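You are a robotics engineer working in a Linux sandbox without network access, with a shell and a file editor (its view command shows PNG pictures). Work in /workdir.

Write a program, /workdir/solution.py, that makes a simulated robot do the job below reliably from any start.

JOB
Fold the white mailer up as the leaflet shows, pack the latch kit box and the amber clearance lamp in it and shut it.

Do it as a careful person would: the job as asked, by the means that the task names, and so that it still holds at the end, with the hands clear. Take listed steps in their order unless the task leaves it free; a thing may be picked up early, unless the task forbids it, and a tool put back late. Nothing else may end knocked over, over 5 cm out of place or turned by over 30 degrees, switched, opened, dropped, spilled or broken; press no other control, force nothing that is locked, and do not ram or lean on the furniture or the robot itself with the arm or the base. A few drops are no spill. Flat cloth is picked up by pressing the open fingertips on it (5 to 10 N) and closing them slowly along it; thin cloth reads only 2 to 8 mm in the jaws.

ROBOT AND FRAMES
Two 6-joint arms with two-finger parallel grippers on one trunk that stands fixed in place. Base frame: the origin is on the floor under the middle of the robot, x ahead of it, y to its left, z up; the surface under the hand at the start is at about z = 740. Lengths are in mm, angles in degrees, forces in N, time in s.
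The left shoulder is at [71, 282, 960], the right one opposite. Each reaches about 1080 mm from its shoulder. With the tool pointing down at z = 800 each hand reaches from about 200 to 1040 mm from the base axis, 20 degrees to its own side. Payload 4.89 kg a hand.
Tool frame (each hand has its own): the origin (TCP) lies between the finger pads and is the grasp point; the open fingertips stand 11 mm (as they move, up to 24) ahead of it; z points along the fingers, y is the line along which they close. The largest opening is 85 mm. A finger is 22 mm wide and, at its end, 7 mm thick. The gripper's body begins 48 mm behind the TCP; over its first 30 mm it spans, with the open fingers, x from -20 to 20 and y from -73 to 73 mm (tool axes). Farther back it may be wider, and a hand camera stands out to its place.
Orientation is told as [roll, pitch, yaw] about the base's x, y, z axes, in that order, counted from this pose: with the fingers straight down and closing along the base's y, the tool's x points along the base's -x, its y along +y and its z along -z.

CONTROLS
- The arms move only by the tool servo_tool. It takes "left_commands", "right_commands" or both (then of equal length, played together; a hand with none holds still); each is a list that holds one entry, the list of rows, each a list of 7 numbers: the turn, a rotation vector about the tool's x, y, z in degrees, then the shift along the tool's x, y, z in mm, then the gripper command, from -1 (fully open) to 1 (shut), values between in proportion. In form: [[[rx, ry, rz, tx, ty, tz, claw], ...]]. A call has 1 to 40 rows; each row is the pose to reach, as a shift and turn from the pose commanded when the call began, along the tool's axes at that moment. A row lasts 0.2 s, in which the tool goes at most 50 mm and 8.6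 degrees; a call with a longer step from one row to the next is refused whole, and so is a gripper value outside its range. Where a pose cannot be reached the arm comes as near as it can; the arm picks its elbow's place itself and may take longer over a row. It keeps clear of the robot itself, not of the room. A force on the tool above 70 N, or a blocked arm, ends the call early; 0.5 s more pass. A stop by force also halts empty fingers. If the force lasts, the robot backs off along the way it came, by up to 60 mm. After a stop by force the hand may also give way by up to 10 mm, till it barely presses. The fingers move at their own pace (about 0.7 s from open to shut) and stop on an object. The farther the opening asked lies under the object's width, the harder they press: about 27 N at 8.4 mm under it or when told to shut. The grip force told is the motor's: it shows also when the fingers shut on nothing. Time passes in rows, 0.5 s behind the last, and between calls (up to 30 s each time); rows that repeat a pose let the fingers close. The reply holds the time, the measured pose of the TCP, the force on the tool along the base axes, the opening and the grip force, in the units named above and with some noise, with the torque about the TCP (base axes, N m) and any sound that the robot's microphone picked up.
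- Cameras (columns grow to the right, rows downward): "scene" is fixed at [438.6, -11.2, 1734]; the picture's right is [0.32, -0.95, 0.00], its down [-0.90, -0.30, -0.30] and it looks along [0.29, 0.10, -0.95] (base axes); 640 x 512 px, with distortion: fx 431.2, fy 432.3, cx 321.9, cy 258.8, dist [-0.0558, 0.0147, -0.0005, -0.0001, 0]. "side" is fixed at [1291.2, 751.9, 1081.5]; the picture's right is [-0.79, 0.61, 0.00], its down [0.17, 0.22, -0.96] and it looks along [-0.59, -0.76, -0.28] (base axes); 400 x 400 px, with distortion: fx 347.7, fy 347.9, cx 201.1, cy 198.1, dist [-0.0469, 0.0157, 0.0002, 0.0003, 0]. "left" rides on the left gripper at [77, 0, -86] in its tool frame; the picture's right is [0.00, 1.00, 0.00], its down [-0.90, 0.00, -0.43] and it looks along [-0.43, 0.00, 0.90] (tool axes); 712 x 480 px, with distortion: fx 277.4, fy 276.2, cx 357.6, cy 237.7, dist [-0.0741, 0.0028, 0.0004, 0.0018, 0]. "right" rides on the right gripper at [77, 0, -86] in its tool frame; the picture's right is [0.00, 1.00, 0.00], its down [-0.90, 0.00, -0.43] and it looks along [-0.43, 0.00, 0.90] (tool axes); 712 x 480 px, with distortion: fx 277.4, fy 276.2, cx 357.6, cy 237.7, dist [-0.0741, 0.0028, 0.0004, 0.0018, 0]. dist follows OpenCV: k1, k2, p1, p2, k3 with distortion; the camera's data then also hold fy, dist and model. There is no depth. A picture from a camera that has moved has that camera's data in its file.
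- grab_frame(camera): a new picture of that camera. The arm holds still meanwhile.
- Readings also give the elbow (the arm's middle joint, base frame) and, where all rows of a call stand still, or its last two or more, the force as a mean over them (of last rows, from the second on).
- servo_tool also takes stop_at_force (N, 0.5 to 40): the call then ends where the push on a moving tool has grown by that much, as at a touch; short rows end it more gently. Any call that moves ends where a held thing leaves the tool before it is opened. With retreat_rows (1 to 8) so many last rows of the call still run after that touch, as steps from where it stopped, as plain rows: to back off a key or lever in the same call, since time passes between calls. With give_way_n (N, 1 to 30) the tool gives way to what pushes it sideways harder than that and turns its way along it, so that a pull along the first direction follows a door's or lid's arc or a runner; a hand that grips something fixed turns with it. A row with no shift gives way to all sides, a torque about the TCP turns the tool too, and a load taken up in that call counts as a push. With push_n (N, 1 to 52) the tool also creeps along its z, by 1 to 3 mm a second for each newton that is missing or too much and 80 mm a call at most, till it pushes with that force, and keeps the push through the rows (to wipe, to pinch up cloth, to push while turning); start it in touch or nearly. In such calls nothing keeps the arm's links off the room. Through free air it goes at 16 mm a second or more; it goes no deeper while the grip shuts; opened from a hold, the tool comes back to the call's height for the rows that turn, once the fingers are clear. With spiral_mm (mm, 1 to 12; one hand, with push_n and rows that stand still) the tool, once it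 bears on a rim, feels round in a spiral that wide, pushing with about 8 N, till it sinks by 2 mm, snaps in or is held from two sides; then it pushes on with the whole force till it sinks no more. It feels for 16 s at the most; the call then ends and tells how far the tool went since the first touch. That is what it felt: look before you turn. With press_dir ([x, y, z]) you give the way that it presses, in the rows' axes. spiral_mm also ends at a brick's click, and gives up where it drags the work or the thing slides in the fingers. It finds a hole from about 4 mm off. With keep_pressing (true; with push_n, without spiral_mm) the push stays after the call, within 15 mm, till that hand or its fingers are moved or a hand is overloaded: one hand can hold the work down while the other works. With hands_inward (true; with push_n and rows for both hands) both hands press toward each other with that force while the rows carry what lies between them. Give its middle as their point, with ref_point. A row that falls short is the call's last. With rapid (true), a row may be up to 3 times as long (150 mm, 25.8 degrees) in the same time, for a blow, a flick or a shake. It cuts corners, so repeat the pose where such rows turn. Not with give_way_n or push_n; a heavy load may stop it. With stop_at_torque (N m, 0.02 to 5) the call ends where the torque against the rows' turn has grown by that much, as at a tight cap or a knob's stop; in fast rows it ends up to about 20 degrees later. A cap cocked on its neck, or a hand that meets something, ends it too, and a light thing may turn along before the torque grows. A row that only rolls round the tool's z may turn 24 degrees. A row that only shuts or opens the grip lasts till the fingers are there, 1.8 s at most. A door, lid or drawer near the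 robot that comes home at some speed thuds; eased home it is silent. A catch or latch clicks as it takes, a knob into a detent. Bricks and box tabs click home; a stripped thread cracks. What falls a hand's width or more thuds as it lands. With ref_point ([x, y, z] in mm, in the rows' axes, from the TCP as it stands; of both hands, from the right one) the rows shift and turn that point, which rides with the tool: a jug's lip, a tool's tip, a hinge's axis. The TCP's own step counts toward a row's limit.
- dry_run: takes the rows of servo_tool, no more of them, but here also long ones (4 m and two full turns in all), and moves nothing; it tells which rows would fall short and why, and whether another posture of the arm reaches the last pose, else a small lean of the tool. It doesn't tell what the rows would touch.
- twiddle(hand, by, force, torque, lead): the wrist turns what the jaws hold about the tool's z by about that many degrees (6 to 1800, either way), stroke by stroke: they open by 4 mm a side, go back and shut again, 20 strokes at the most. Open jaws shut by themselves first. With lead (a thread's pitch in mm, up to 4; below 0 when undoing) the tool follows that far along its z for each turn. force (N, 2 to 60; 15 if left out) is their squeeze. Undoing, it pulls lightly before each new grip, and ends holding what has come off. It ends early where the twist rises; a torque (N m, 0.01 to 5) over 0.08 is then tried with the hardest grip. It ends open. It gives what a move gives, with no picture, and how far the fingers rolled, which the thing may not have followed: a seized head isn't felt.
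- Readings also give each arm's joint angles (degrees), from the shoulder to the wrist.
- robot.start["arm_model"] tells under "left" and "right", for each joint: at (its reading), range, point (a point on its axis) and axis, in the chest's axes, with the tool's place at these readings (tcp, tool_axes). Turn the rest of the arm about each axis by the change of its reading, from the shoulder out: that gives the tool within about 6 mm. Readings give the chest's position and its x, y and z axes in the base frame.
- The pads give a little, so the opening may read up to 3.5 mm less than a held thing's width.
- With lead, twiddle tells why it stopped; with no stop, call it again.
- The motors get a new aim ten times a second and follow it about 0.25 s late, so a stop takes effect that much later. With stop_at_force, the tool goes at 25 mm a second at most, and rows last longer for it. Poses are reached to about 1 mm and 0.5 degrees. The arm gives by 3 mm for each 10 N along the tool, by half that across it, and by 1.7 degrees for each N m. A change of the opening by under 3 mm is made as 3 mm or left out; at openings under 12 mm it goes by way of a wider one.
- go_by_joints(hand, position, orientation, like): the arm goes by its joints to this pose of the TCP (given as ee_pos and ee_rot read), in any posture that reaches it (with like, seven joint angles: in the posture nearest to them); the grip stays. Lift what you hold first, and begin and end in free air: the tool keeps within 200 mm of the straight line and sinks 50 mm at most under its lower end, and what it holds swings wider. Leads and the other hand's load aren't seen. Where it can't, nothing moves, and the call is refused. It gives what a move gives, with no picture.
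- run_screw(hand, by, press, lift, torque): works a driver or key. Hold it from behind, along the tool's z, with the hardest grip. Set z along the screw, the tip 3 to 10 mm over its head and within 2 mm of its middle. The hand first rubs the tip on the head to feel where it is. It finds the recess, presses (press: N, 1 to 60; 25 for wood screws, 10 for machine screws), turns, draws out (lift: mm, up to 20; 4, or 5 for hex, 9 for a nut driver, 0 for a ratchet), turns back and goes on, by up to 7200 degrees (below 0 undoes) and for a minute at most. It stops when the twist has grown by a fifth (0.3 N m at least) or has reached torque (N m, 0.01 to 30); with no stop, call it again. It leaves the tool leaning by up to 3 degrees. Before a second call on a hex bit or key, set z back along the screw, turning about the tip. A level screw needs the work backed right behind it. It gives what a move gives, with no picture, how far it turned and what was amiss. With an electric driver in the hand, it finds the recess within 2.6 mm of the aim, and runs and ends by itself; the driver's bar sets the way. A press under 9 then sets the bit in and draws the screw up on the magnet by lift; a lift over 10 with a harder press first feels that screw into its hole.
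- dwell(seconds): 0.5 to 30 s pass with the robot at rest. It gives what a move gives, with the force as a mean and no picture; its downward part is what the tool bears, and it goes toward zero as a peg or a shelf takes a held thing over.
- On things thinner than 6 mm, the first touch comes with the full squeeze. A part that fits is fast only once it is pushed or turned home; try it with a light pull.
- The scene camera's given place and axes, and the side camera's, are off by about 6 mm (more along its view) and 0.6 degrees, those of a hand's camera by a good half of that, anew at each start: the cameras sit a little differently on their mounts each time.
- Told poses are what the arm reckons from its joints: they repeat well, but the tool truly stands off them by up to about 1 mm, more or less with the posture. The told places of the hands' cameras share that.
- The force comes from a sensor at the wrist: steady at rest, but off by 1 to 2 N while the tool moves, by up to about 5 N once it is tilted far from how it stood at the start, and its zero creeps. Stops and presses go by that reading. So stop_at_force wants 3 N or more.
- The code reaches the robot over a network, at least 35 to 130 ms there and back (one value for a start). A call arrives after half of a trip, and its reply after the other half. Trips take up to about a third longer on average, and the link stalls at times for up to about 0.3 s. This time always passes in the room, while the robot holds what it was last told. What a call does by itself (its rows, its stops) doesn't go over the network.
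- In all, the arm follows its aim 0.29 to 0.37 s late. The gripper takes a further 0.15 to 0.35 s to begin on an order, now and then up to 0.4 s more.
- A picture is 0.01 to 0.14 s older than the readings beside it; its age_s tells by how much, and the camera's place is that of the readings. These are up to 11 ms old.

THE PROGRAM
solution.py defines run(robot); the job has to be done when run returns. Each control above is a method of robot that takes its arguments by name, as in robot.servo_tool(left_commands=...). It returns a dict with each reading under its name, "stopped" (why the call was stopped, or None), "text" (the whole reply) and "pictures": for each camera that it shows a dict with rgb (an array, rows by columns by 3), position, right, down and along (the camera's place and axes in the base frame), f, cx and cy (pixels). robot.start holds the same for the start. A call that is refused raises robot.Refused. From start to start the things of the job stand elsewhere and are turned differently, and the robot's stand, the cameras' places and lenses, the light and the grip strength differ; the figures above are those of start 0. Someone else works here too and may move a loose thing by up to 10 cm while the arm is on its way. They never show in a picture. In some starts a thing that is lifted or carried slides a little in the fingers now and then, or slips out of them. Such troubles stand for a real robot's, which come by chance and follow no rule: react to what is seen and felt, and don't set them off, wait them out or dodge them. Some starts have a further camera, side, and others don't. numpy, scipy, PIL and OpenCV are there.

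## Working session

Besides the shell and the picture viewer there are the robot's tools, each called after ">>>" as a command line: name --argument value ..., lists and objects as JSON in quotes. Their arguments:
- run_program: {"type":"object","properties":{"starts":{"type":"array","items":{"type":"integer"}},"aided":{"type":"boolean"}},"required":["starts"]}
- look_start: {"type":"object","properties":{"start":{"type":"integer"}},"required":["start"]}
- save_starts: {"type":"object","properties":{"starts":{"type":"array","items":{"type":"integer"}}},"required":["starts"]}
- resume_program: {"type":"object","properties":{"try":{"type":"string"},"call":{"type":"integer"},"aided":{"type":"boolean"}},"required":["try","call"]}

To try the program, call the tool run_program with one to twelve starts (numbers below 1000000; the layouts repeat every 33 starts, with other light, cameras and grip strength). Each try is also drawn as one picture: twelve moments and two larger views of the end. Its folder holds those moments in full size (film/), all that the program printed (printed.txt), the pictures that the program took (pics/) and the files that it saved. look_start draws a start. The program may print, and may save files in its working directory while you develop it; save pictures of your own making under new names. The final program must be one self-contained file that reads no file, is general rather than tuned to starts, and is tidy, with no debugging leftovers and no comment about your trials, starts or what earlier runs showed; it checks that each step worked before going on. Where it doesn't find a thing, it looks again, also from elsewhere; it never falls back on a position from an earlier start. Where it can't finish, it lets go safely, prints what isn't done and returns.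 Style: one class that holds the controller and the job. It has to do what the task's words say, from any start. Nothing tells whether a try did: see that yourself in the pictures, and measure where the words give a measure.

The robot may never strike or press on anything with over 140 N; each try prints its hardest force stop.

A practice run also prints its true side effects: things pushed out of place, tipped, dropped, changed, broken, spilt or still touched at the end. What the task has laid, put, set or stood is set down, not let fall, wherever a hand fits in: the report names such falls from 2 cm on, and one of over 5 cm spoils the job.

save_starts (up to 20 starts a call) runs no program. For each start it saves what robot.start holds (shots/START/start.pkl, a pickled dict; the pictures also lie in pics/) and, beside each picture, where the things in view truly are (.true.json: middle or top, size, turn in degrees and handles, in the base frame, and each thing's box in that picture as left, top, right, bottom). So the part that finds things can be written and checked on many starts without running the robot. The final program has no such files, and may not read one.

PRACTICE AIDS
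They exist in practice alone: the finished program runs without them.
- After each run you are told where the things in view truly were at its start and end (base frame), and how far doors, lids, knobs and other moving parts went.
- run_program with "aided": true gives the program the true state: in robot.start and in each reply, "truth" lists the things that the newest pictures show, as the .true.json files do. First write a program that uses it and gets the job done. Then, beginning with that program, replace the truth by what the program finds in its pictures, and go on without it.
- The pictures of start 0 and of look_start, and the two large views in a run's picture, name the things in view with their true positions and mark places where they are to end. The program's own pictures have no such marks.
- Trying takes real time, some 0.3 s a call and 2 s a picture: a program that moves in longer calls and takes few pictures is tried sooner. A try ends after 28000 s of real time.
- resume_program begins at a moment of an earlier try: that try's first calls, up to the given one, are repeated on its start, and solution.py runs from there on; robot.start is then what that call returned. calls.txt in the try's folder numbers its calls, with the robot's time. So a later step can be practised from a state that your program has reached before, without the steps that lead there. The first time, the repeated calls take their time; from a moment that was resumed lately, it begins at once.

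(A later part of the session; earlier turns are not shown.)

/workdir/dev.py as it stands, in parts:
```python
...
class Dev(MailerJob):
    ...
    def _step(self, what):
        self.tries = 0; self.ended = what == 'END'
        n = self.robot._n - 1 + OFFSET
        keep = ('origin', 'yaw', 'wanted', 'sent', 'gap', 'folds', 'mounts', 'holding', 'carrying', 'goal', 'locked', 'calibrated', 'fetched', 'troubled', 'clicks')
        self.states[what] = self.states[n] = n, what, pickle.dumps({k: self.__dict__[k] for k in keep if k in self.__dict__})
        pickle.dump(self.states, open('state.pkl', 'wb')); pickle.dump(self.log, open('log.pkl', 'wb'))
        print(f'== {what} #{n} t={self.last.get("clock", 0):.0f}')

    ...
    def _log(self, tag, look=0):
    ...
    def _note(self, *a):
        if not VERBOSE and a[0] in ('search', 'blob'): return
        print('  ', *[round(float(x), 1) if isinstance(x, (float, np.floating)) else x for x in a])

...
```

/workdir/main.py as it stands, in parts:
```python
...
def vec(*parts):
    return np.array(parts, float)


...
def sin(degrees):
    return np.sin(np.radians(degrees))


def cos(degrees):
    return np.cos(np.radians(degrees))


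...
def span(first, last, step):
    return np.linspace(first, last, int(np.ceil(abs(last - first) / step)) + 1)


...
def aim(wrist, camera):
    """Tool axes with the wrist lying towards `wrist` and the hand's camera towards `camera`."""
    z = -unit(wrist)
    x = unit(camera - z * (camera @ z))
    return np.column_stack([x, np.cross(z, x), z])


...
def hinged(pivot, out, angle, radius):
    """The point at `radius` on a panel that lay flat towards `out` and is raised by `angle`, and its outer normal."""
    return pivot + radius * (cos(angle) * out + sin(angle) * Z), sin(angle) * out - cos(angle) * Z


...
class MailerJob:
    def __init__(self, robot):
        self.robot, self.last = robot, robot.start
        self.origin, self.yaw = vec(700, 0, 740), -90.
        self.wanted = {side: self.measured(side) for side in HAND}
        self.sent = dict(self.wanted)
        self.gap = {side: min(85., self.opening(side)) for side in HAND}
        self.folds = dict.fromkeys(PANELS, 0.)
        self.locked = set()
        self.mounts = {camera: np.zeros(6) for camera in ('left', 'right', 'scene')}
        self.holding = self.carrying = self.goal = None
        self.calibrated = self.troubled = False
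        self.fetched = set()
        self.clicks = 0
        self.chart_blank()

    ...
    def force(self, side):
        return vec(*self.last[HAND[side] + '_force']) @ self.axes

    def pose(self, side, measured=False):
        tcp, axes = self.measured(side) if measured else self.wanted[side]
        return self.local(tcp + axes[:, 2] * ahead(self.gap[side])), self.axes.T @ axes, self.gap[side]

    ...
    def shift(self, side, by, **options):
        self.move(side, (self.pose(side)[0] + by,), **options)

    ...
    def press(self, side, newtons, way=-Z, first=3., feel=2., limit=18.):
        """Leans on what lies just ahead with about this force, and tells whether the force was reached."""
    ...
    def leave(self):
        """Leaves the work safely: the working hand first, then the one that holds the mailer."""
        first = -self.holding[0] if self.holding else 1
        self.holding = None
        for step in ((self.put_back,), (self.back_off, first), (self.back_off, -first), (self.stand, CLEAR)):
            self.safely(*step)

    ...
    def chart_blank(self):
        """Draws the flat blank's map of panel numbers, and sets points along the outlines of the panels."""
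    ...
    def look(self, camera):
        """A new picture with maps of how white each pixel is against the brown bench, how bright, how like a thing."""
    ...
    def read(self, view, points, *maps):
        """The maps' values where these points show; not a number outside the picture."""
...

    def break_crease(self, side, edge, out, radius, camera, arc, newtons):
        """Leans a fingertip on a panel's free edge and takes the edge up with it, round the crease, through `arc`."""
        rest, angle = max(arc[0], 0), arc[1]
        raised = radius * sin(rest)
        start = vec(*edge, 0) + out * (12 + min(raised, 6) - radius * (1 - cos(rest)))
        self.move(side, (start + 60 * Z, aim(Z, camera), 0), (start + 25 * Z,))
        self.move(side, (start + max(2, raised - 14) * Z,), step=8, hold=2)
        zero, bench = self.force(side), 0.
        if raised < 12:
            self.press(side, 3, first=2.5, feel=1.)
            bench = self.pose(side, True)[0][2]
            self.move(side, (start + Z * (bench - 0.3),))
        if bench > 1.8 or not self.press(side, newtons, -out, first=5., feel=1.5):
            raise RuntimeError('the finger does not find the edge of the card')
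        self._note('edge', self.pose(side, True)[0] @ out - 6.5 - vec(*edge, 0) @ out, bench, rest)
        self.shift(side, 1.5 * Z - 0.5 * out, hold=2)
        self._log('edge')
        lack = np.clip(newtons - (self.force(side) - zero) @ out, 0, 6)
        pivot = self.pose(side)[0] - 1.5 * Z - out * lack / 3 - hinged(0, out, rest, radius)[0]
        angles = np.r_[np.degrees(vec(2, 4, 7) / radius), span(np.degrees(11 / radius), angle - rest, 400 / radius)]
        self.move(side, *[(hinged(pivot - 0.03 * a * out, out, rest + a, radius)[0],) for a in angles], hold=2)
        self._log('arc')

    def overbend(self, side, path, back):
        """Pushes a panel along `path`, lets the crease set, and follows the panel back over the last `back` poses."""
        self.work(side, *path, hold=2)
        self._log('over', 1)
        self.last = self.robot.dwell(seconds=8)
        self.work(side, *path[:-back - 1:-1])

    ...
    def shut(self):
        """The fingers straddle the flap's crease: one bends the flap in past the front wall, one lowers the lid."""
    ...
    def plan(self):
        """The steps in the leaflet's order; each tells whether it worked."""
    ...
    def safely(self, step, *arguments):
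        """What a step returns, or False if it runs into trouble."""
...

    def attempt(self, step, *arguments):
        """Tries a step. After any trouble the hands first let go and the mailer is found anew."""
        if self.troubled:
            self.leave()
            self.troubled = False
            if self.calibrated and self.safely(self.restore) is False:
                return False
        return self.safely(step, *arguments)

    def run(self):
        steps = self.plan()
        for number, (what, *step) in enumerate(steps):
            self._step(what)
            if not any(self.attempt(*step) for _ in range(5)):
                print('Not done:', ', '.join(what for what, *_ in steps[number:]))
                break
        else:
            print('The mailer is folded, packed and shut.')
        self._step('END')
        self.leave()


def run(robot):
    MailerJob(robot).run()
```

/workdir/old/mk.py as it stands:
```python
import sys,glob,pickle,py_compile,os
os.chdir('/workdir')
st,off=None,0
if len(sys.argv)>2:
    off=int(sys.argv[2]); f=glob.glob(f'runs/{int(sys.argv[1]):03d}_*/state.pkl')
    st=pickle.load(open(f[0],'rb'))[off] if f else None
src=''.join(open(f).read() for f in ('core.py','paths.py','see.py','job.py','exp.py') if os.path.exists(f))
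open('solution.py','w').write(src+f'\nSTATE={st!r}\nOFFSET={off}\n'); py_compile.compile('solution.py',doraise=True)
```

```bash
cd /workdir && cp main.py old/main_098.py && python3 - <<'EOF'
s=open('main.py').read()
old=s[s.index("    def break_crease("):s.index("    def overbend(")]
new='''    def break_crease(self, side, edge, out, radius, camera, arc, newtons):
        """Leans a fingertip on a panel's free edge and takes the edge up with it, round the crease, through `arc`.

        The fingertip comes along the bench, lest it ride up on the card, and leans harder after a failure.
        """
        rest, angle, newtons = max(arc[0], 0), arc[1], newtons + self.failures
        raised = radius * sin(rest)
        start = vec(*edge, 0) + out * (12 + min(raised, 6) - radius * (1 - cos(rest)))
        self.move(side, (start + 60 * Z, aim(Z, camera), 0), (start + 25 * Z,))
        self.move(side, (start + max(2, raised - 14) * Z,), step=8, hold=2)
        zero, bench, sunk = self.force(side), 0., 0.
        if raised < 12:
            self.press(side, 3, first=2.5, feel=1.)
            bench, sunk = self.pose(side, True)[0][2], 1.8
            self.move(side, (start + Z * (bench - sunk),))
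        if bench > 1.8 or not self.press(side, newtons, -out, first=5., feel=1.5, limit=22.):
            raise RuntimeError('the finger does not find the edge of the card')
        self._note('edge', self.pose(side, True)[0] @ out - 6.5 - vec(*edge, 0) @ out, bench, rest)
        self._log('pushed')
        self.shift(side, (sunk + 1.2) * Z - 0.5 * out, hold=2)
        self._log('edge')
        lack = np.clip(newtons - (self.force(side) - zero) @ out, 0, 6)
        pivot = self.pose(side)[0] - 1.5 * Z - out * lack / 3 - hinged(0, out, rest, radius)[0]
        angles = np.r_[np.degrees(vec(2, 4, 7) / radius), span(np.degrees(11 / radius), angle - rest, 400 / radius)]
        self.move(side, *[(hinged(pivot - 0.03 * a * out, out, rest + a, radius)[0],) for a in angles], hold=2)
        self._log('arc')

'''
s=s.replace(old,new)
s=s.replace("        self.clicks = 0\n        self.chart_blank()","        self.clicks = self.failures = 0\n        self.chart_blank()")
old=s[s.index("    def attempt("):s.index("def run(robot)")]
new='''    def attempt(self, step, *arguments):
        """Tries a step. After any trouble the hands first let go and the mailer is found anew."""
        if self.troubled:
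            self.leave()
            self.troubled = False
            if self.calibrated and self.safely(self.restore) is False:
                return False
        return self.safely(step, *arguments)

    def run(self):
        steps = self.plan()
        for number, (what, *step) in enumerate(steps):
            self._step(what)
            self.failures = 0
            while self.failures < 6 and not self.attempt(*step):
                self.failures += 1
            if self.failures == 6:
                print('Not done:', ', '.join(what for what, *_ in steps[number:]))
                break
        else:
            print('The mailer is folded, packed and shut.')
        self._step('END')
        self.leave()


'''
s=s.replace(old,new)
open('main.py','w').write(s)
EOF
cat > x_arc.py <<'EOF'


_move = Dev.move
def move(self, side, *poses, **k):
    if len(poses) > 8 and side == 1:
        for p in poses:
            _move(self, side, p, hold=1)
            self.T = {}; self.look('scene')
            tip, F = self.pose(1, True)[0], self.force(1)
            a = self.T.get('front wall', {}).get('now', np.nan)
            print(f'   a {a:.1f} tip {tip} cmd {self.pose(1)[0]} F {F} rad {-F[1]*cos(a)+F[2]*sin(a):.1f} tan {-F[1]*sin(a)-F[2]*cos(a):.1f} over {1.4+63.5*sin(a)-tip[2]:.1f} L {self.pose(-1, True)[0]} {self.force(-1)}')
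    else: _move(self, side, *poses, **k)
Dev.move = move
EOF
python3 mk.py 080/5227 "bend the front" to="bend the front" x=x_arc.py tries=2
```

```text
resume 080_start5227 133 bend the front wall
```

>>> resume_program --try "080_start5227" --call 133 --aided true

```text
start 5227: the program ran to its end; ended at 305 s after 60 calls; force stops 0; side effects: ml box is still touched; picture: runs/103_start5227/film.png
truly, at the start (base frame, mm): white mailer middle [732.0, 116.0, 741.0], turned -142.0 degrees; latch kit box middle [948.0, 314.0, 749.0], turned -164.0 degrees; white mailer inside top [734.0, 113.0, 743.0], turned -142.0 degrees; amber clearance lamp middle [497.0, -133.0, 749.0], turned -115.0 degrees; white mailer right inner wall middle [578.0, -3.0, 741.0], turned to 0.0 degrees (shut 90.0, open 0.0); white mailer right wall top middle [606.0, 18.0, 741.0], turned to 0.0 degrees (shut 90.0, open 0.0); white mailer right back ear middle [694.0, -20.0, 741.0], turned to 0.0 degrees (shut 90.0, open 0.0); white mailer right outer wall middle [633.0, 39.0, 741.0], turned to -0.0 degrees (shut 90.0, open 0.0); white mailer right lid wing middle [753.0, -82.0, 741.0], turned to 0.0 degrees (shut 90.0, open 0.0); white mailer right front ear middle [590.0, 113.0, 741.0], turned to -0.0 degrees (shut 90.0, open 0.0); white mailer front wall middle [680.0, 183.0, 741.0], turned to 0.0 degrees (shut 90.0, open 0.0); brown bullet plug middle [656.0, -372.0, 746.0], turned 45.0 degrees; brown bullet plug middle [634.0, -395.0, 746.0], turned 45.0 degrees; green bullet plug middle [617.0, -411.0, 746.0], turned 45.0 degrees; white mailer left front ear middle [770.0, 252.0, 741.0], turned to -0.0 degrees (shut 90.0, open 0.0); white mailer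 back wall middle [784.0, 48.0, 741.0], turned to -0.0 degrees (shut 90.0, open 0.0)
truly, at the end (base frame, mm): white mailer middle [662.0, 2.0, 741.0], turned -106.0 degrees; latch kit box middle [948.0, 314.0, 749.0], turned -164.0 degrees; white mailer inside top [665.0, 1.0, 743.0], turned -106.0 degrees; amber clearance lamp middle [411.0, -108.0, 749.0], turned -138.0 degrees; white mailer left outer wall middle [696.0, 123.0, 742.0], turned to 0.3 degrees (shut 90.0, open 0.0); white mailer left front ear middle [615.0, 134.0, 755.0], turned to 0.1 degrees (shut 90.0, open 0.0); white mailer front wall middle [583.0, 25.0, 755.0], turned to 26.2 degrees (shut 90.0, open 0.0); white mailer back wall middle [714.0, -12.0, 773.0], turned to 89.4 degrees (shut 90.0, open 0.0); white mailer left back ear middle [754.0, 92.0, 771.0], turned to -24.5 degrees (shut 90.0, open 0.0); white mailer left wall top middle [705.0, 156.0, 742.0], turned to 0.1 degrees (shut 90.0, open 0.0); white mailer left lid wing middle [750.0, 87.0, 857.0], turned to 0.1 degrees (shut 90.0, open 0.0); white mailer lid middle [721.0, -14.0, 856.0], turned to -7.3 degrees (shut 90.0, open 0.0); white mailer left inner wall middle [715.0, 189.0, 742.0], turned to -0.0 degrees (shut 90.0, open 0.0); white mailer right lid wing middle [692.0, -115.0, 857.0], turned to 1.4 degrees (shut 90.0, open 0.0); white mailer right front ear middle [552.0, -85.0, 755.0], turned to 0.1 degrees (shut 90.0, open 0.0); white mailer right inner wall middle [608.0, -184.0, 742.0], turned to -0.0 degrees (shut 90.0, open 0.0)
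truly, parts that move: white mailer right inner wall turns from 90 (shut) to 0 (open) degrees: 0 at the start, 0 to 0 on the way, -0 at the end; white mailer right wall top turns from 90 (shut) to 0 (open) degrees: 0 at the start, 0 to 0 on the way, -0 at the end; white mailer right back ear turns from 90 (shut) to 0 (open) degrees: 0 at the start, -50.6 to 0.2 on the way, -24.5 at the end; white mailer right outer wall turns from 90 (shut) to 0 (open) degrees: -0 at the start, -0 to 2.5 on the way, 0.3 at the end; white mailer right lid wing turns from 90 (shut) to 0 (open) degrees: 0 at the start, -0.1 to 1.5 on the way, 1.4 at the end; white mailer right front ear turns from 90 (shut) to 0 (open) degrees: -0 at the start, -0 to 0.1 on the way, 0.1 at the end; white mailer front wall turns from 90 (shut) to 0 (open) degrees: 0 at the start, 0 to 58.2 on the way, 26.2 at the end; white mailer left front ear turns from 90 (shut) to 0 (open) degrees: -0 at the start, -0 to 0.1 on the way, 0.1 at the end
The mailer is folded, packed and shut.
```

```bash
cd /workdir && cat runs/103*/dev.txt
```

```text
== bend the front wall #133 t=234
   held l [-45.4 -16.8  10.1] F[ 2.7 -8.  32.1] g0.0 
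   edge -3.3 -0.0 0.0
   pushed l [-45.  -15.5  10.3] F[ 2.2 -3.3 30.1] g0.0 r [ -23.3 -120.7   -0. ] F[  1.5 -11.8   5.6] g0.0 
   edge l [-45.3 -14.8  10.1] F[ 2.  -1.1 29.7] g0.0 r [ -22.8 -119.7    0.4] F[ 0.7 -9.3 -0.5] g0.0 
   a 0.4 tip [ -22.8 -119.5    0.5] cmd [ -23.  -115.4    1.7] F [  3.7 -10.9  -0.2] rad 10.9 tan 0.3 over 1.4 L [-45.3 -14.7  10.1] [ 1.8 -0.6 29.9]
   a 2.3 tip [ -22.6 -119.2    2.5] cmd [ -23.  -115.2    3.7] F [ 0.9 -9.6 -0.5] rad 9.6 tan 0.9 over 1.5 L [-45.3 -14.7  10.1] [ 2.  -0.3 30. ]
   a 4.8 tip [ -22.7 -119.     5.1] cmd [ -23.  -114.9    6.6] F [ 3.3 -9.9 -1.2] rad 9.7 tan 2.0 over 1.7 L [-45.3 -14.5  10.1] [ 1.7  1.1 29.6]
   a 8.1 tip [ -22.8 -118.3    8.8] cmd [ -23.  -114.2   10.6] F [  2.  -11.6  -1.3] rad 11.3 tan 2.9 over 1.6 L [-45.3 -14.5  10.1] [ 1.9  1.6 29.4]
   a 14.1 tip [ -22.7 -116.8   15.1] cmd [ -23.  -112.6   16.8] F [  1.2 -11.5  -2. ] rad 10.7 tan 4.7 over 1.8 L [-45.3 -14.4  10.1] [ 1.8  1.8 29.3]
   a 19.9 tip [ -22.7 -114.6   21.1] cmd [ -23.  -110.4   22.8] F [  0.6 -11.1  -1.3] rad 10.0 tan 5.0 over 2.0 L [-45.3 -14.3  10.1] [ 1.8  1.3 29.3]
   a 26.5 tip [ -22.7 -111.9   27.8] cmd [ -23.  -107.7   28.5] F [  2.8 -10.6   0.3] rad 9.6 tan 4.5 over 2.0 L [-45.3 -14.1  10.1] [ 1.5  1.8 29.3]
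   a 32.8 tip [ -22.7 -108.4   33.8] cmd [ -23.  -104.3   34. ] F [  2.6 -10.7   1.6] rad 9.9 tan 4.4 over 2.0 L [-45.3 -14.   10.1] [ 1.6  1.8 29.2]
   a 39.3 tip [ -22.7 -104.3   39.3] cmd [ -23.  -100.4   39.1] F [  2.7 -11.    2.7] rad 10.2 tan 4.9 over 2.4 L [-45.4 -14.   10.1] [ 1.7  2.2 29.4]
   a 45.7 tip [-22.9 -99.3  44.6] cmd [-23.  -96.1  43.8] F [  1.7 -10.3   4.5] rad 10.4 tan 4.3 over 2.3 L [-45.4 -14.   10.1] [ 1.8  2.3 29.1]
   a 52.2 tip [-22.9 -94.1  49.4] cmd [-23.  -91.2  48.1] F [ 2.5 -9.   3.9] rad 8.6 tan 4.7 over 2.2 L [-45.4 -13.9  10.1] [ 1.3  2.5 29.3]
   a 58.2 tip [-22.9 -88.7  53.4] cmd [-23.  -86.   51.9] F [ 1.9 -7.9  4.3] rad 7.8 tan 4.4 over 2.0 L [-45.4 -13.9  10.1] [ 1.4  2.4 29. ]
   arc l [-45.4 -13.9  10.1] F[ 1.4  2.4 29. ] g0.0 r [-22.9 -88.7  53.4] F[ 1.9 -7.9  4.3] g0.0 
   fit [661.4   2.2] -106.0 moved [-0.3  3.8  0.5] n 430/6 sd 0.23 ERR [ 0.2 -0.5] -0.3
   scan front wall: 25.0 lead 223 true 26.2 
The mailer is folded, packed and shut.
== END #193 t=304
```

```bash
cd /workdir && python3 mk.py && python3 -c "
print([(6006+33*k+l - (6006%33), l) for k,l in enumerate((20,21,23,24,26,27,28,31,32))], 6006%33, 5227%33, 5089%33)"
```

```text
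[(6026, 20), (6060, 21), (6095, 23), (6129, 24), (6164, 26), (6198, 27), (6232, 28), (6268, 31), (6302, 32)] 0 13 7
```

>>> run_program --starts '[5227,5089,6026,6060,6095,6129,6164,6198,6232,6268,6302,6349]' --aided true

```text
start 5227: the program ran to its end; ended at 1122 s after 601 calls; force stops 0; side effects: none; picture: runs/104_start5227/film.png
truly, at the start (base frame, mm): white mailer middle [732.0, 116.0, 741.0], turned -142.0 degrees; latch kit box middle [948.0, 314.0, 749.0], turned -164.0 degrees; white mailer inside top [734.0, 113.0, 743.0], turned -142.0 degrees; amber clearance lamp middle [497.0, -133.0, 749.0], turned -115.0 degrees; white mailer right inner wall middle [578.0, -3.0, 741.0], turned to 0.0 degrees (shut 90.0, open 0.0); white mailer right wall top middle [606.0, 18.0, 741.0], turned to 0.0 degrees (shut 90.0, open 0.0); white mailer right back ear middle [694.0, -20.0, 741.0], turned to 0.0 degrees (shut 90.0, open 0.0); white mailer right outer wall middle [633.0, 39.0, 741.0], turned to -0.0 degrees (shut 90.0, open 0.0); white mailer right lid wing middle [753.0, -82.0, 741.0], turned to 0.0 degrees (shut 90.0, open 0.0); white mailer right front ear middle [590.0, 113.0, 741.0], turned to -0.0 degrees (shut 90.0, open 0.0); white mailer front wall middle [680.0, 183.0, 741.0], turned to 0.0 degrees (shut 90.0, open 0.0); brown bullet plug middle [656.0, -372.0, 746.0], turned 45.0 degrees; brown bullet plug middle [634.0, -395.0, 746.0], turned 45.0 degrees; green bullet plug middle [617.0, -411.0, 746.0], turned 45.0 degrees; white mailer left front ear middle [770.0, 252.0, 741.0], turned to -0.0 degrees (shut 90.0, open 0.0); white mailer back wall middle [784.0, 48.0, 741.0], turned to -0.0 degrees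 (shut 90.0, open 0.0)
truly, at the end (base frame, mm): white mailer middle [668.0, 5.0, 741.0], turned -106.0 degrees; latch kit box middle [682.0, 43.0, 752.0], turned 168.0 degrees; white mailer inside top [671.0, 4.0, 743.0], turned -106.0 degrees; amber clearance lamp middle [664.0, -19.0, 752.0], turned 164.0 degrees; green bullet plug middle [595.0, -434.0, 746.0], turned 45.0 degrees; green bullet plug middle [617.0, -411.0, 746.0], turned 45.0 degrees; brown bullet plug middle [634.0, -395.0, 746.0], turned 45.0 degrees; brown bullet plug middle [656.0, -372.0, 746.0], turned 45.0 degrees; green test lead middle [696.0, -512.0, 742.0]; white mailer right wall top middle [643.0, -82.0, 804.0], turned to 92.8 degrees (shut 90.0, open 0.0); brown test lead middle [734.0, -473.0, 742.0]
truly, parts that move: white mailer right inner wall turns from 90 (shut) to 0 (open) degrees: 0 at the start, 0 to 110 on the way, 86.6 at the end; white mailer right wall top turns from 90 (shut) to 0 (open) degrees: 0 at the start, 0 to 98.8 on the way, 92.8 at the end; white mailer right back ear turns from 90 (shut) to 0 (open) degrees: 0 at the start, -52.2 to 147.5 on the way, 89.5 at the end; white mailer right outer wall turns from 90 (shut) to 0 (open) degrees: -0 at the start, -0 to 90.4 on the way, 89.6 at the end; white mailer right lid wing turns from 90 (shut) to 0 (open) degrees: 0 at the start, -0.1 to 159.1 on the way, 94 at the end; white mailer right front ear turns from 90 (shut) to 0 (open) degrees: -0 at the start, -33.3 to 145.1 on the way, 89.5 at the end; white mailer front wall turns from 90 (shut) to 0 (open) degrees: 0 at the start, 0 to 149.9 on the way, 89.4 at the end; white mailer left front ear turns from 90 (shut) to 0 (open) degrees: -0 at the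 start, -33.3 to 147 on the way, 89.5 at the end
The mailer is folded, packed and shut.

start 5089: the program ran to its end; ended at 1163 s after 620 calls; force stops 0; side effects: none; picture: runs/104_start5089/film.png
truly, at the start (base frame, mm): white mailer middle [740.0, 164.0, 741.0], turned -124.0 degrees; latch kit box middle [979.0, 327.0, 749.0], turned -140.0 degrees; white mailer inside top [744.0, 162.0, 743.0], turned -124.0 degrees; amber clearance lamp middle [540.0, -88.0, 749.0], turned -98.0 degrees; white mailer right inner wall middle [633.0, 2.0, 741.0], turned to 0.0 degrees (shut 90.0, open 0.0); white mailer right wall top middle [652.0, 31.0, 741.0], turned to 0.0 degrees (shut 90.0, open 0.0); white mailer right outer wall middle [671.0, 60.0, 741.0], turned to -0.0 degrees (shut 90.0, open 0.0); white mailer right front ear middle [607.0, 116.0, 741.0], turned to -0.0 degrees (shut 90.0, open 0.0); white mailer right back ear middle [747.0, 23.0, 741.0], turned to 0.0 degrees (shut 90.0, open 0.0); white mailer right lid wing middle [823.0, -17.0, 741.0], turned to 0.0 degrees (shut 90.0, open 0.0); brown bullet plug middle [656.0, -372.0, 746.0], turned 45.0 degrees; brown bullet plug middle [634.0, -395.0, 746.0], turned 45.0 degrees; white mailer front wall middle [669.0, 211.0, 741.0], turned to 0.0 degrees (shut 90.0, open 0.0); green bullet plug middle [617.0, -411.0, 746.0], turned 45.0 degrees; white mailer left front ear middle [733.0, 305.0, 741.0], turned to -0.0 degrees (shut 90.0, open 0.0); white mailer back wall middle [812.0, 117.0, 741.0], turned to -0.0 degrees (shut 90.0, open 0.0)
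truly, at the end (base frame, mm): white mailer middle [664.0, 3.0, 741.0], turned -107.0 degrees; latch kit box middle [679.0, 41.0, 752.0], turned 165.0 degrees; white mailer inside top [668.0, 2.0, 743.0], turned -107.0 degrees; amber clearance lamp middle [659.0, -20.0, 752.0], turned 163.0 degrees; green bullet plug middle [595.0, -434.0, 746.0], turned 45.0 degrees; green bullet plug middle [617.0, -411.0, 746.0], turned 45.0 degrees; brown bullet plug middle [634.0, -395.0, 746.0], turned 45.0 degrees; brown bullet plug middle [656.0, -372.0, 746.0], turned 45.0 degrees; green test lead middle [696.0, -512.0, 742.0]; white mailer right wall top middle [638.0, -83.0, 804.0], turned to 92.9 degrees (shut 90.0, open 0.0); white mailer right front ear middle [609.0, -74.0, 772.0], turned to 89.5 degrees (shut 90.0, open 0.0); brown test lead middle [734.0, -473.0, 742.0]
truly, parts that move: white mailer right inner wall turns from 90 (shut) to 0 (open) degrees: 0 at the start, 0 to 100.2 on the way, 86.4 at the end; white mailer right wall top turns from 90 (shut) to 0 (open) degrees: 0 at the start, 0 to 98.8 on the way, 92.9 at the end; white mailer right outer wall turns from 90 (shut) to 0 (open) degrees: -0 at the start, -0 to 90.4 on the way, 89.6 at the end; white mailer right front ear turns from 90 (shut) to 0 (open) degrees: -0 at the start, -33.1 to 145.3 on the way, 89.5 at the end; white mailer right back ear turns from 90 (shut) to 0 (open) degrees: 0 at the start, -69.3 to 151.2 on the way, 89.5 at the end; white mailer right lid wing turns from 90 (shut) to 0 (open) degrees: 0 at the start, 0 to 159.9 on the way, 94.6 at the end; white mailer front wall turns from 90 (shut) to 0 (open) degrees: 0 at the start, 0 to 149.9 on the way, 89.4 at the end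; white mailer left front ear turns from 90 (shut) to 0 (open) degrees: -0 at the start, -33.1 to 144.5 on the way, 89.5 at the end
Trouble: the amber clearance lamp is not between the fingers
  FAILED clear_lamp ()
The mailer is folded, packed and shut.

start 6026: the program ran to its end; ended at 1213 s after 638 calls; force stops 0; side effects: none; picture: runs/104_start6026/film.png
truly, at the start (base frame, mm): white mailer middle [734.0, 103.0, 741.0], turned 171.0 degrees; latch kit box middle [967.0, 336.0, 749.0], turned -128.0 degrees; white mailer inside top [733.0, 99.0, 743.0], turned 171.0 degrees; amber clearance lamp middle [505.0, -126.0, 749.0], turned -148.0 degrees; white mailer right front ear middle [635.0, 204.0, 741.0], turned to -0.0 degrees (shut 90.0, open 0.0); white mailer right inner wall middle [542.0, 134.0, 741.0], turned to 0.0 degrees (shut 90.0, open 0.0); white mailer right lid wing middle [602.0, -48.0, 741.0], turned to 0.0 degrees (shut 90.0, open 0.0); white mailer right wall top middle [576.0, 129.0, 741.0], turned to 0.0 degrees (shut 90.0, open 0.0); white mailer right outer wall middle [610.0, 123.0, 741.0], turned to -0.0 degrees (shut 90.0, open 0.0); white mailer tuck flap middle [693.0, -144.0, 741.0], turned to -0.0 degrees (shut 90.0, open 0.0); white mailer lid middle [706.0, -65.0, 741.0], turned to -0.0 degrees (shut 90.0, open 0.0); white mailer right back ear middle [608.0, 38.0, 741.0], turned to 0.0 degrees (shut 90.0, open 0.0); white mailer front wall middle [747.0, 187.0, 741.0], turned to 0.0 degrees (shut 90.0, open 0.0); white mailer back wall middle [720.0, 18.0, 741.0], turned to -0.0 degrees (shut 90.0, open 0.0); brown bullet plug middle [656.0, -372.0, 746.0], turned 45.0 degrees; white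 mailer left lid wing middle [810.0, -82.0, 741.0], turned to 0.0 degrees (shut 90.0, open 0.0)
truly, at the end (base frame, mm): white mailer middle [663.0, 6.0, 741.0], turned -105.0 degrees; latch kit box middle [676.0, 41.0, 752.0], turned 163.0 degrees; white mailer inside top [667.0, 5.0, 743.0], turned -105.0 degrees; amber clearance lamp middle [660.0, -18.0, 752.0], turned 165.0 degrees; green bullet plug middle [595.0, -434.0, 746.0], turned 45.0 degrees; green bullet plug middle [617.0, -411.0, 746.0], turned 45.0 degrees; brown bullet plug middle [634.0, -395.0, 746.0], turned 45.0 degrees; brown bullet plug middle [656.0, -372.0, 746.0], turned 45.0 degrees; green test lead middle [696.0, -512.0, 742.0]; white mailer right wall top middle [640.0, -82.0, 804.0], turned to 93.0 degrees (shut 90.0, open 0.0); brown test lead middle [734.0, -473.0, 742.0]; white mailer right front ear middle [611.0, -74.0, 772.0], turned to 89.5 degrees (shut 90.0, open 0.0)
truly, parts that move: white mailer right front ear turns from 90 (shut) to 0 (open) degrees: -0 at the start, -32 to 144.6 on the way, 89.5 at the end; white mailer right inner wall turns from 90 (shut) to 0 (open) degrees: 0 at the start, 0 to 110.4 on the way, 86.3 at the end; white mailer right lid wing turns from 90 (shut) to 0 (open) degrees: 0 at the start, -0.1 to 158.7 on the way, 93.9 at the end; white mailer right wall top turns from 90 (shut) to 0 (open) degrees: 0 at the start, 0 to 99.1 on the way, 93 at the end; white mailer right outer wall turns from 90 (shut) to 0 (open) degrees: -0 at the start, -0 to 90.4 on the way, 89.6 at the end; white mailer tuck flap turns from 90 (shut) to 0 (open) degrees: -0 at the start, -0.2 to 119.1 on the way, 88.1 at the end; white mailer lid turns from 90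 (shut) to 0 (open) degrees: -0 at the start, -26.3 to 91.5 on the way, 91.4 at the end; white mailer right back ear turns from 90 (shut) to 0 (open) degrees: 0 at the start, -53 to 147.8 on the way, 89.5 at the end
Trouble: the latch kit box is not between the fingers
  FAILED pack ('latch kit box',)
The mailer is folded, packed and shut.

start 6060: the program ran to its end; ended at 1109 s after 601 calls; force stops 0; side effects: none; picture: runs/104_start6060/film.png
truly, at the start (base frame, mm): white mailer middle [761.0, 198.0, 741.0], turned -116.0 degrees; latch kit box middle [989.0, 316.0, 749.0], turned -115.0 degrees; white mailer inside top [764.0, 196.0, 743.0], turned -116.0 degrees; amber clearance lamp middle [538.0, -92.0, 749.0], turned -157.0 degrees; white mailer right inner wall middle [675.0, 24.0, 741.0], turned to 0.0 degrees (shut 90.0, open 0.0); white mailer left front ear middle [736.0, 337.0, 741.0], turned to -0.0 degrees (shut 90.0, open 0.0); white mailer front wall middle [684.0, 235.0, 741.0], turned to 0.0 degrees (shut 90.0, open 0.0); white mailer right wall top middle [690.0, 54.0, 741.0], turned to 0.0 degrees (shut 90.0, open 0.0); white mailer right front ear middle [635.0, 133.0, 741.0], turned to -0.0 degrees (shut 90.0, open 0.0); white mailer right outer wall middle [705.0, 85.0, 741.0], turned to -0.0 degrees (shut 90.0, open 0.0); white mailer left outer wall middle [816.0, 310.0, 741.0], turned to -0.0 degrees (shut 90.0, open 0.0); white mailer left wall top middle [832.0, 341.0, 741.0], turned to 0.0 degrees (shut 90.0, open 0.0); white mailer right back ear middle [786.0, 58.0, 741.0], turned to 0.0 degrees (shut 90.0, open 0.0); white mailer left inner wall middle [847.0, 371.0, 741.0], turned to 0.0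 degrees (shut 90.0, open 0.0)
truly, at the end (base frame, mm): white mailer middle [662.0, -5.0, 741.0], turned -105.0 degrees; latch kit box middle [675.0, 33.0, 752.0], turned 164.0 degrees; white mailer inside top [666.0, -6.0, 743.0], turned -105.0 degrees; amber clearance lamp middle [661.0, -30.0, 752.0], turned 165.0 degrees; green bullet plug middle [595.0, -434.0, 746.0], turned 45.0 degrees; green bullet plug middle [617.0, -411.0, 746.0], turned 45.0 degrees; brown bullet plug middle [634.0, -395.0, 746.0], turned 45.0 degrees; brown bullet plug middle [656.0, -372.0, 746.0], turned 45.0 degrees; green test lead middle [696.0, -512.0, 742.0]; white mailer right wall top middle [638.0, -92.0, 804.0], turned to 93.8 degrees (shut 90.0, open 0.0); white mailer right front ear middle [609.0, -84.0, 772.0], turned to 89.5 degrees (shut 90.0, open 0.0); brown test lead middle [734.0, -473.0, 742.0]; white mailer right outer wall middle [637.0, -96.0, 773.0], turned to 89.6 degrees (shut 90.0, open 0.0)
truly, parts that move: white mailer right inner wall turns from 90 (shut) to 0 (open) degrees: 0 at the start, 0 to 102.3 on the way, 85.6 at the end; white mailer left front ear turns from 90 (shut) to 0 (open) degrees: -0 at the start, -32.2 to 147.2 on the way, 89.5 at the end; white mailer front wall turns from 90 (shut) to 0 (open) degrees: 0 at the start, 0 to 149.6 on the way, 89.4 at the end; white mailer right wall top turns from 90 (shut) to 0 (open) degrees: 0 at the start, 0 to 98.5 on the way, 93.8 at the end; white mailer right front ear turns from 90 (shut) to 0 (open) degrees: -0 at the start, -32.2 to 143.6 on the way, 89.5 at the end; white mailer right outer wall turns from 90 (shut) to 0 (open) degrees: -0 at the start, -0 to 90.4 on the way,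 89.6 at the end; white mailer left outer wall turns from 90 (shut) to 0 (open) degrees: -0 at the start, -0.1 to 90.4 on the way, 89.6 at the end; white mailer left wall top turns from 90 (shut) to 0 (open) degrees: 0 at the start, -0.7 to 98.2 on the way, 93.1 at the end
The mailer is folded, packed and shut.

start 6095: the program ran to its end; ended at 1149 s after 647 calls; force stops 0; side effects: none; picture: runs/104_start6095/film.png
truly, at the start (base frame, mm): white mailer middle [720.0, 123.0, 741.0], turned 179.0 degrees; latch kit box middle [1011.0, 291.0, 749.0], turned -169.0 degrees; white mailer inside top [720.0, 119.0, 743.0], turned 179.0 degrees; amber clearance lamp middle [512.0, -115.0, 749.0], turned -169.0 degrees; white mailer tuck flap middle [718.0, -126.0, 741.0], turned to -0.0 degrees (shut 90.0, open 0.0); white mailer front wall middle [720.0, 209.0, 741.0], turned to 0.0 degrees (shut 90.0, open 0.0); white mailer right lid wing middle [613.0, -45.0, 741.0], turned to 0.0 degrees (shut 90.0, open 0.0); white mailer right front ear middle [607.0, 208.0, 741.0], turned to -0.0 degrees (shut 90.0, open 0.0); white mailer lid middle [718.0, -46.0, 741.0], turned to -0.0 degrees (shut 90.0, open 0.0); brown bullet plug middle [656.0, -372.0, 746.0], turned 45.0 degrees; white mailer left front ear middle [834.0, 206.0, 741.0], turned to -0.0 degrees (shut 90.0, open 0.0); white mailer left lid wing middle [823.0, -47.0, 741.0], turned to 0.0 degrees (shut 90.0, open 0.0); brown bullet plug middle [634.0, -395.0, 746.0], turned 45.0 degrees; white mailer right back ear middle [605.0, 40.0, 741.0], turned to 0.0 degrees (shut 90.0, open 0.0); white mailer back wall middle [719.0, 38.0, 741.0], turned to -0.0 degrees (shut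 90.0, open 0.0); green bullet plug middle [617.0, -411.0, 746.0], turned 45.0 degrees
truly, at the end (base frame, mm): white mailer middle [662.0, 7.0, 741.0], turned -107.0 degrees; latch kit box middle [678.0, 43.0, 752.0], turned 159.0 degrees; white mailer inside top [666.0, 6.0, 743.0], turned -107.0 degrees; amber clearance lamp middle [660.0, -17.0, 752.0], turned 163.0 degrees; green bullet plug middle [595.0, -434.0, 746.0], turned 45.0 degrees; green bullet plug middle [617.0, -411.0, 746.0], turned 45.0 degrees; brown bullet plug middle [634.0, -395.0, 746.0], turned 45.0 degrees; brown bullet plug middle [656.0, -372.0, 746.0], turned 45.0 degrees; green test lead middle [696.0, -512.0, 742.0]; white mailer right wall top middle [636.0, -79.0, 804.0], turned to 92.8 degrees (shut 90.0, open 0.0); brown test lead middle [734.0, -473.0, 742.0]
truly, parts that move: white mailer tuck flap turns from 90 (shut) to 0 (open) degrees: -0 at the start, -0 to 118.7 on the way, 88.1 at the end; white mailer front wall turns from 90 (shut) to 0 (open) degrees: 0 at the start, 0 to 151.2 on the way, 89.4 at the end; white mailer right lid wing turns from 90 (shut) to 0 (open) degrees: 0 at the start, 0 to 159.8 on the way, 94.4 at the end; white mailer right front ear turns from 90 (shut) to 0 (open) degrees: -0 at the start, -38.8 to 144.6 on the way, 89.5 at the end; white mailer lid turns from 90 (shut) to 0 (open) degrees: -0 at the start, -22.5 to 91.5 on the way, 91.5 at the end; white mailer left front ear turns from 90 (shut) to 0 (open) degrees: -0 at the start, -38.8 to 147.3 on the way, 89.5 at the end; white mailer left lid wing turns from 90 (shut) to 0 (open) degrees: 0 at the start, -1.4 to 162.2 on the way, 95.4 at the end; white mailer right back ear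 turns from 90 (shut) to 0 (open) degrees: 0 at the start, -44.8 to 148.3 on the way, 89.5 at the end
Trouble: something is in the way of the left hand
  FAILED pack ('latch kit box',)
The mailer is folded, packed and shut.

start 6129: the program ran to its end; ended at 1298 s after 739 calls; force stops 1, the hardest at 70 N; side effects: none; picture: runs/104_start6129/film.png
truly, at the start (base frame, mm): white mailer middle [776.0, 228.0, 741.0], turned -137.0 degrees; latch kit box middle [1020.0, 395.0, 749.0], turned -154.0 degrees; white mailer inside top [779.0, 225.0, 743.0], turned -137.0 degrees; amber clearance lamp middle [533.0, -29.0, 749.0], turned -141.0 degrees; white mailer right front ear middle [635.0, 212.0, 741.0], turned to -0.0 degrees (shut 90.0, open 0.0); white mailer right inner wall middle [634.0, 96.0, 741.0], turned to 0.0 degrees (shut 90.0, open 0.0); white mailer front wall middle [718.0, 290.0, 741.0], turned to 0.0 degrees (shut 90.0, open 0.0); white mailer right wall top middle [659.0, 119.0, 741.0], turned to 0.0 degrees (shut 90.0, open 0.0); brown bullet plug middle [692.0, -266.0, 746.0], turned 45.0 degrees; brown bullet plug middle [669.0, -289.0, 746.0], turned 45.0 degrees; green bullet plug middle [653.0, -305.0, 746.0], turned 45.0 degrees; white mailer right outer wall middle [684.0, 143.0, 741.0], turned to -0.0 degrees (shut 90.0, open 0.0); white mailer right back ear middle [750.0, 89.0, 741.0], turned to 0.0 degrees (shut 90.0, open 0.0); green bullet plug middle [630.0, -327.0, 746.0], turned 45.0 degrees; white mailer left front ear middle [802.0, 367.0, 741.0], turned to -0.0 degrees (shut 90.0, open 0.0); white mailer right lid wing middle [814.0, 32.0, 741.0], turned to 0.0 degrees (shut 90.0,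 open 0.0)
truly, at the end (base frame, mm): white mailer middle [666.0, 25.0, 741.0], turned -106.0 degrees; latch kit box middle [683.0, 65.0, 752.0], turned 169.0 degrees; white mailer inside top [670.0, 24.0, 743.0], turned -106.0 degrees; amber clearance lamp middle [663.0, 1.0, 752.0], turned 163.0 degrees; green bullet plug middle [630.0, -327.0, 746.0], turned 45.0 degrees; green bullet plug middle [653.0, -305.0, 746.0], turned 45.0 degrees; brown bullet plug middle [669.0, -289.0, 746.0], turned 45.0 degrees; brown bullet plug middle [692.0, -266.0, 746.0], turned 45.0 degrees; green test lead middle [731.0, -406.0, 742.0]
truly, parts that move: white mailer right front ear turns from 90 (shut) to 0 (open) degrees: -0 at the start, -35.9 to 145.7 on the way, 89.5 at the end; white mailer right inner wall turns from 90 (shut) to 0 (open) degrees: 0 at the start, 0 to 106.4 on the way, 86.3 at the end; white mailer front wall turns from 90 (shut) to 0 (open) degrees: 0 at the start, 0 to 150.5 on the way, 89.4 at the end; white mailer right wall top turns from 90 (shut) to 0 (open) degrees: 0 at the start, -0.1 to 99.1 on the way, 93 at the end; white mailer right outer wall turns from 90 (shut) to 0 (open) degrees: -0 at the start, -0 to 90.4 on the way, 89.6 at the end; white mailer right back ear turns from 90 (shut) to 0 (open) degrees: 0 at the start, -57.2 to 146.6 on the way, 89.5 at the end; white mailer left front ear turns from 90 (shut) to 0 (open) degrees: -0 at the start, -35.9 to 147.3 on the way, 89.5 at the end; white mailer right lid wing turns from 90 (shut) to 0 (open) degrees: 0 at the start, 0 to 158.4 on the way, 94 at the end
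Trouble: stopped in row 9 (left hand): the force on the tool passed its limit at 70 N (the readings are from a
  FAILED break_front_wall ()
  FAILED break_front_wall ()
Trouble: something is in the way of the left hand
  FAILED pack ('latch kit box',)
Trouble: stopped in row 6 (left hand): the held thing left the tool; the commanded pose is now the measured on
  FAILED pack ('latch kit box',)
Trouble: stopped in row 15 (left hand): the held thing left the tool; the commanded pose is now the meas

start 6164: the program ran to its end; ended at 1210 s after 680 calls; force stops 0; side effects: none; picture: runs/104_start6164/film.png
truly, at the start (base frame, mm): white mailer middle [722.0, 247.0, 741.0], turned -140.0 degrees; latch kit box middle [1024.0, 372.0, 749.0], turned -128.0 degrees; white mailer inside top [725.0, 244.0, 743.0], turned -140.0 degrees; amber clearance lamp middle [504.0, -61.0, 749.0], turned -133.0 degrees; white mailer right inner wall middle [574.0, 122.0, 741.0], turned to 0.0 degrees (shut 90.0, open 0.0); white mailer right wall top middle [600.0, 144.0, 741.0], turned to 0.0 degrees (shut 90.0, open 0.0); white mailer right back ear middle [689.0, 110.0, 741.0], turned to 0.0 degrees (shut 90.0, open 0.0); white mailer right outer wall middle [627.0, 167.0, 741.0], turned to -0.0 degrees (shut 90.0, open 0.0); white mailer right lid wing middle [751.0, 50.0, 741.0], turned to 0.0 degrees (shut 90.0, open 0.0); white mailer right front ear middle [581.0, 239.0, 741.0], turned to -0.0 degrees (shut 90.0, open 0.0); white mailer left front ear middle [755.0, 385.0, 741.0], turned to -0.0 degrees (shut 90.0, open 0.0); white mailer front wall middle [668.0, 312.0, 741.0], turned to -0.0 degrees (shut 90.0, open 0.0); brown bullet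 plug middle [656.0, -301.0, 746.0], turned 45.0 degrees; white mailer back wall middle [777.0, 182.0, 741.0], turned to -0.0 degrees (shut 90.0, open 0.0); brown bullet plug middle [634.0, -324.0, 746.0], turned 45.0 degrees; white mailer lid middle [831.0, 117.0, 741.0], turned to -0.0 degrees (shut 90.0, open 0.0)
truly, at the end (base frame, mm): white mailer middle [639.0, 39.0, 741.0], turned -105.0 degrees; latch kit box middle [652.0, 80.0, 752.0], turned 166.0 degrees; white mailer inside top [643.0, 38.0, 743.0], turned -105.0 degrees; amber clearance lamp middle [636.0, 16.0, 752.0], turned 165.0 degrees; green bullet plug middle [595.0, -363.0, 746.0], turned 45.0 degrees; green bullet plug middle [617.0, -340.0, 746.0], turned 45.0 degrees; brown bullet plug middle [634.0, -324.0, 746.0], turned 45.0 degrees; brown bullet plug middle [656.0, -301.0, 746.0], turned 45.0 degrees; green test lead middle [696.0, -441.0, 742.0]; brown test lead middle [735.0, -402.0, 742.0]
truly, parts that move: white mailer right inner wall turns from 90 (shut) to 0 (open) degrees: 0 at the start, 0 to 110.1 on the way, 86.7 at the end; white mailer right wall top turns from 90 (shut) to 0 (open) degrees: 0 at the start, -0.1 to 98.4 on the way, 92.6 at the end; white mailer right back ear turns from 90 (shut) to 0 (open) degrees: 0 at the start, -53.4 to 149 on the way, 89.5 at the end; white mailer right outer wall turns from 90 (shut) to 0 (open) degrees: -0 at the start, -0 to 91.1 on the way, 89.6 at the end; white mailer right lid wing turns from 90 (shut) to 0 (open) degrees: 0 at the start, 0 to 158.4 on the way, 93.7 at the end; white mailer right front ear turns from 90 (shut) to 0 (open) degrees: -0 at the start, -32.3 to 144.6 on the way, 89.5 at the end; white mailer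 left front ear turns from 90 (shut) to 0 (open) degrees: -0 at the start, -32.3 to 147.2 on the way, 89.5 at the end; white mailer front wall turns from 90 (shut) to 0 (open) degrees: -0 at the start, -0 to 149.7 on the way, 89.4 at the end
  FAILED lock_side (1,)
Trouble: the latch kit box has shifted in the fingers
  FAILED pack ('latch kit box',)
The mailer is folded, packed and shut.

start 6198: the program ran to its end; ended at 1107 s after 605 calls; force stops 0; side effects: none; picture: runs/104_start6198/film.png
truly, at the start (base frame, mm): white mailer middle [737.0, 161.0, 741.0], turned -163.0 degrees; latch kit box middle [951.0, 308.0, 749.0], turned -173.0 degrees; white mailer inside top [738.0, 158.0, 743.0], turned -163.0 degrees; amber clearance lamp middle [523.0, -105.0, 749.0], turned -136.0 degrees; white mailer right lid wing middle [687.0, -32.0, 741.0], turned to 0.0 degrees (shut 90.0, open 0.0); white mailer right front ear middle [604.0, 208.0, 741.0], turned to -0.0 degrees (shut 90.0, open 0.0); white mailer right back ear middle [653.0, 48.0, 741.0], turned to 0.0 degrees (shut 90.0, open 0.0); white mailer front wall middle [712.0, 243.0, 741.0], turned to 0.0 degrees (shut 90.0, open 0.0); white mailer tuck flap middle [811.0, -77.0, 741.0], turned to -0.0 degrees (shut 90.0, open 0.0); white mailer lid middle [787.0, -1.0, 741.0], turned to -0.0 degrees (shut 90.0, open 0.0); brown bullet plug middle [656.0, -372.0, 746.0], turned 45.0 degrees; white mailer right inner wall middle [552.0, 104.0, 741.0], turned to 0.0 degrees (shut 90.0, open 0.0); white mailer right wall top middle [584.0, 114.0, 741.0], turned to 0.0 degrees (shut 90.0, open 0.0); white mailer right outer wall middle [618.0, 125.0, 741.0], turned to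 -0.0 degrees (shut 90.0, open 0.0); brown bullet plug middle [634.0, -395.0, 746.0], turned 45.0 degrees; green bullet plug middle [617.0, -411.0, 746.0], turned 45.0 degrees
truly, at the end (base frame, mm): white mailer middle [673.0, 6.0, 741.0], turned -107.0 degrees; latch kit box middle [688.0, 44.0, 752.0], turned 164.0 degrees; white mailer inside top [677.0, 5.0, 743.0], turned -107.0 degrees; amber clearance lamp middle [669.0, -15.0, 752.0], turned 164.0 degrees; green bullet plug middle [595.0, -434.0, 746.0], turned 45.0 degrees; green bullet plug middle [617.0, -411.0, 746.0], turned 45.0 degrees; brown bullet plug middle [634.0, -395.0, 746.0], turned 45.0 degrees; brown bullet plug middle [656.0, -372.0, 746.0], turned 45.0 degrees; green test lead middle [696.0, -512.0, 742.0]; white mailer right wall top middle [647.0, -80.0, 804.0], turned to 93.4 degrees (shut 90.0, open 0.0); brown test lead middle [734.0, -473.0, 742.0]
truly, parts that move: white mailer right lid wing turns from 90 (shut) to 0 (open) degrees: 0 at the start, -0.1 to 159.7 on the way, 94.9 at the end; white mailer right front ear turns from 90 (shut) to 0 (open) degrees: -0 at the start, -30.9 to 145.5 on the way, 89.5 at the end; white mailer right back ear turns from 90 (shut) to 0 (open) degrees: 0 at the start, -48.7 to 147.7 on the way, 89.5 at the end; white mailer front wall turns from 90 (shut) to 0 (open) degrees: 0 at the start, 0 to 149.3 on the way, 89.4 at the end; white mailer tuck flap turns from 90 (shut) to 0 (open) degrees: -0 at the start, -0 to 117.5 on the way, 88.1 at the end; white mailer lid turns from 90 (shut) to 0 (open) degrees: -0 at the start, -24.7 to 91.5 on the way, 91.5 at the end; white mailer right inner wall turns from 90 (shut) to 0 (open)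 degrees: 0 at the start, 0 to 104.6 on the way, 85.9 at the end; white mailer right wall top turns from 90 (shut) to 0 (open) degrees: 0 at the start, 0 to 99.3 on the way, 93.4 at the end
The mailer is folded, packed and shut.

start 6232: the program ran to its end; ended at 1219 s after 650 calls; force stops 0; side effects: none; picture: runs/104_start6232/film.png
truly, at the start (base frame, mm): white mailer middle [755.0, 202.0, 741.0], turned -123.0 degrees; latch kit box middle [1003.0, 306.0, 749.0], turned -152.0 degrees; white mailer inside top [758.0, 200.0, 743.0], turned -123.0 degrees; amber clearance lamp middle [530.0, -93.0, 749.0], turned -147.0 degrees; white mailer left front ear middle [746.0, 343.0, 741.0], turned to -0.0 degrees (shut 90.0, open 0.0); white mailer right inner wall middle [649.0, 39.0, 741.0], turned to 0.0 degrees (shut 90.0, open 0.0); white mailer front wall middle [683.0, 248.0, 741.0], turned to 0.0 degrees (shut 90.0, open 0.0); white mailer left wall top middle [842.0, 336.0, 741.0], turned to 0.0 degrees (shut 90.0, open 0.0); white mailer left outer wall middle [823.0, 307.0, 741.0], turned to -0.0 degrees (shut 90.0, open 0.0); white mailer left inner wall middle [861.0, 365.0, 741.0], turned to 0.0 degrees (shut 90.0, open 0.0); white mailer right wall top middle [668.0, 68.0, 741.0], turned to 0.0 degrees (shut 90.0, open 0.0); white mailer right back ear middle [763.0, 61.0, 741.0], turned to 0.0 degrees (shut 90.0, open 0.0); white mailer right lid wing middle [840.0, 21.0, 741.0], turned to 0.0 degrees (shut 90.0, open 0.0); white mailer right outer wall middle [687.0, 97.0, 741.0], turned to -0.0 degrees (shut 90.0, open 0.0); brown bullet plug middle [656.0, -372.0, 746.0], turned 45.0 degrees; brown bullet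 plug middle [634.0, -395.0, 746.0], turned 45.0 degrees
truly, at the end (base frame, mm): white mailer middle [663.0, -5.0, 741.0], turned -104.0 degrees; latch kit box middle [677.0, 34.0, 752.0], turned 166.0 degrees; white mailer inside top [667.0, -6.0, 743.0], turned -104.0 degrees; amber clearance lamp middle [660.0, -29.0, 752.0], turned 166.0 degrees; green bullet plug middle [595.0, -433.0, 746.0], turned 45.0 degrees; green bullet plug middle [617.0, -411.0, 746.0], turned 45.0 degrees; brown bullet plug middle [634.0, -395.0, 746.0], turned 45.0 degrees; brown bullet plug middle [656.0, -372.0, 746.0], turned 45.0 degrees; green test lead middle [696.0, -512.0, 742.0]; white mailer right wall top middle [641.0, -92.0, 804.0], turned to 93.4 degrees (shut 90.0, open 0.0); white mailer right front ear middle [611.0, -85.0, 772.0], turned to 89.5 degrees (shut 90.0, open 0.0); brown test lead middle [735.0, -473.0, 742.0]; white mailer right outer wall middle [640.0, -96.0, 773.0], turned to 89.6 degrees (shut 90.0, open 0.0)
truly, parts that move: white mailer left front ear turns from 90 (shut) to 0 (open) degrees: -0 at the start, -41.5 to 145.9 on the way, 89.5 at the end; white mailer right inner wall turns from 90 (shut) to 0 (open) degrees: 0 at the start, -0.1 to 99.1 on the way, 85.9 at the end; white mailer front wall turns from 90 (shut) to 0 (open) degrees: 0 at the start, 0 to 152 on the way, 89.4 at the end; white mailer left wall top turns from 90 (shut) to 0 (open) degrees: 0 at the start, -0.6 to 98.2 on the way, 93.1 at the end; white mailer left outer wall turns from 90 (shut) to 0 (open) degrees: -0 at the start, -0.1 to 90.4 on the way, 89.6 at the end; white mailer left inner wall turns from 90 (shut) to 0 (open) degrees: 0 at the start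, 0 to 109.9 on the way, 86.3 at the end; white mailer right wall top turns from 90 (shut) to 0 (open) degrees: 0 at the start, -0.1 to 99.4 on the way, 93.4 at the end; white mailer right back ear turns from 90 (shut) to 0 (open) degrees: 0 at the start, -44.1 to 148.2 on the way, 89.5 at the end
Trouble: stopped in row 5 (right hand): the held thing left the tool; the commanded pose is now the measured o
  FAILED clear_lamp ()
Trouble: stopped in row 9 (right hand): the held thing left the tool; the commanded pose is now the measured o
  FAILED pack ('amber clearance lamp',)
The mailer is folded, packed and shut.

start 6268: the program ran to its end; ended at 2085 s after 1210 calls; force stops 0; side effects: none; picture: runs/104_start6268/film.png
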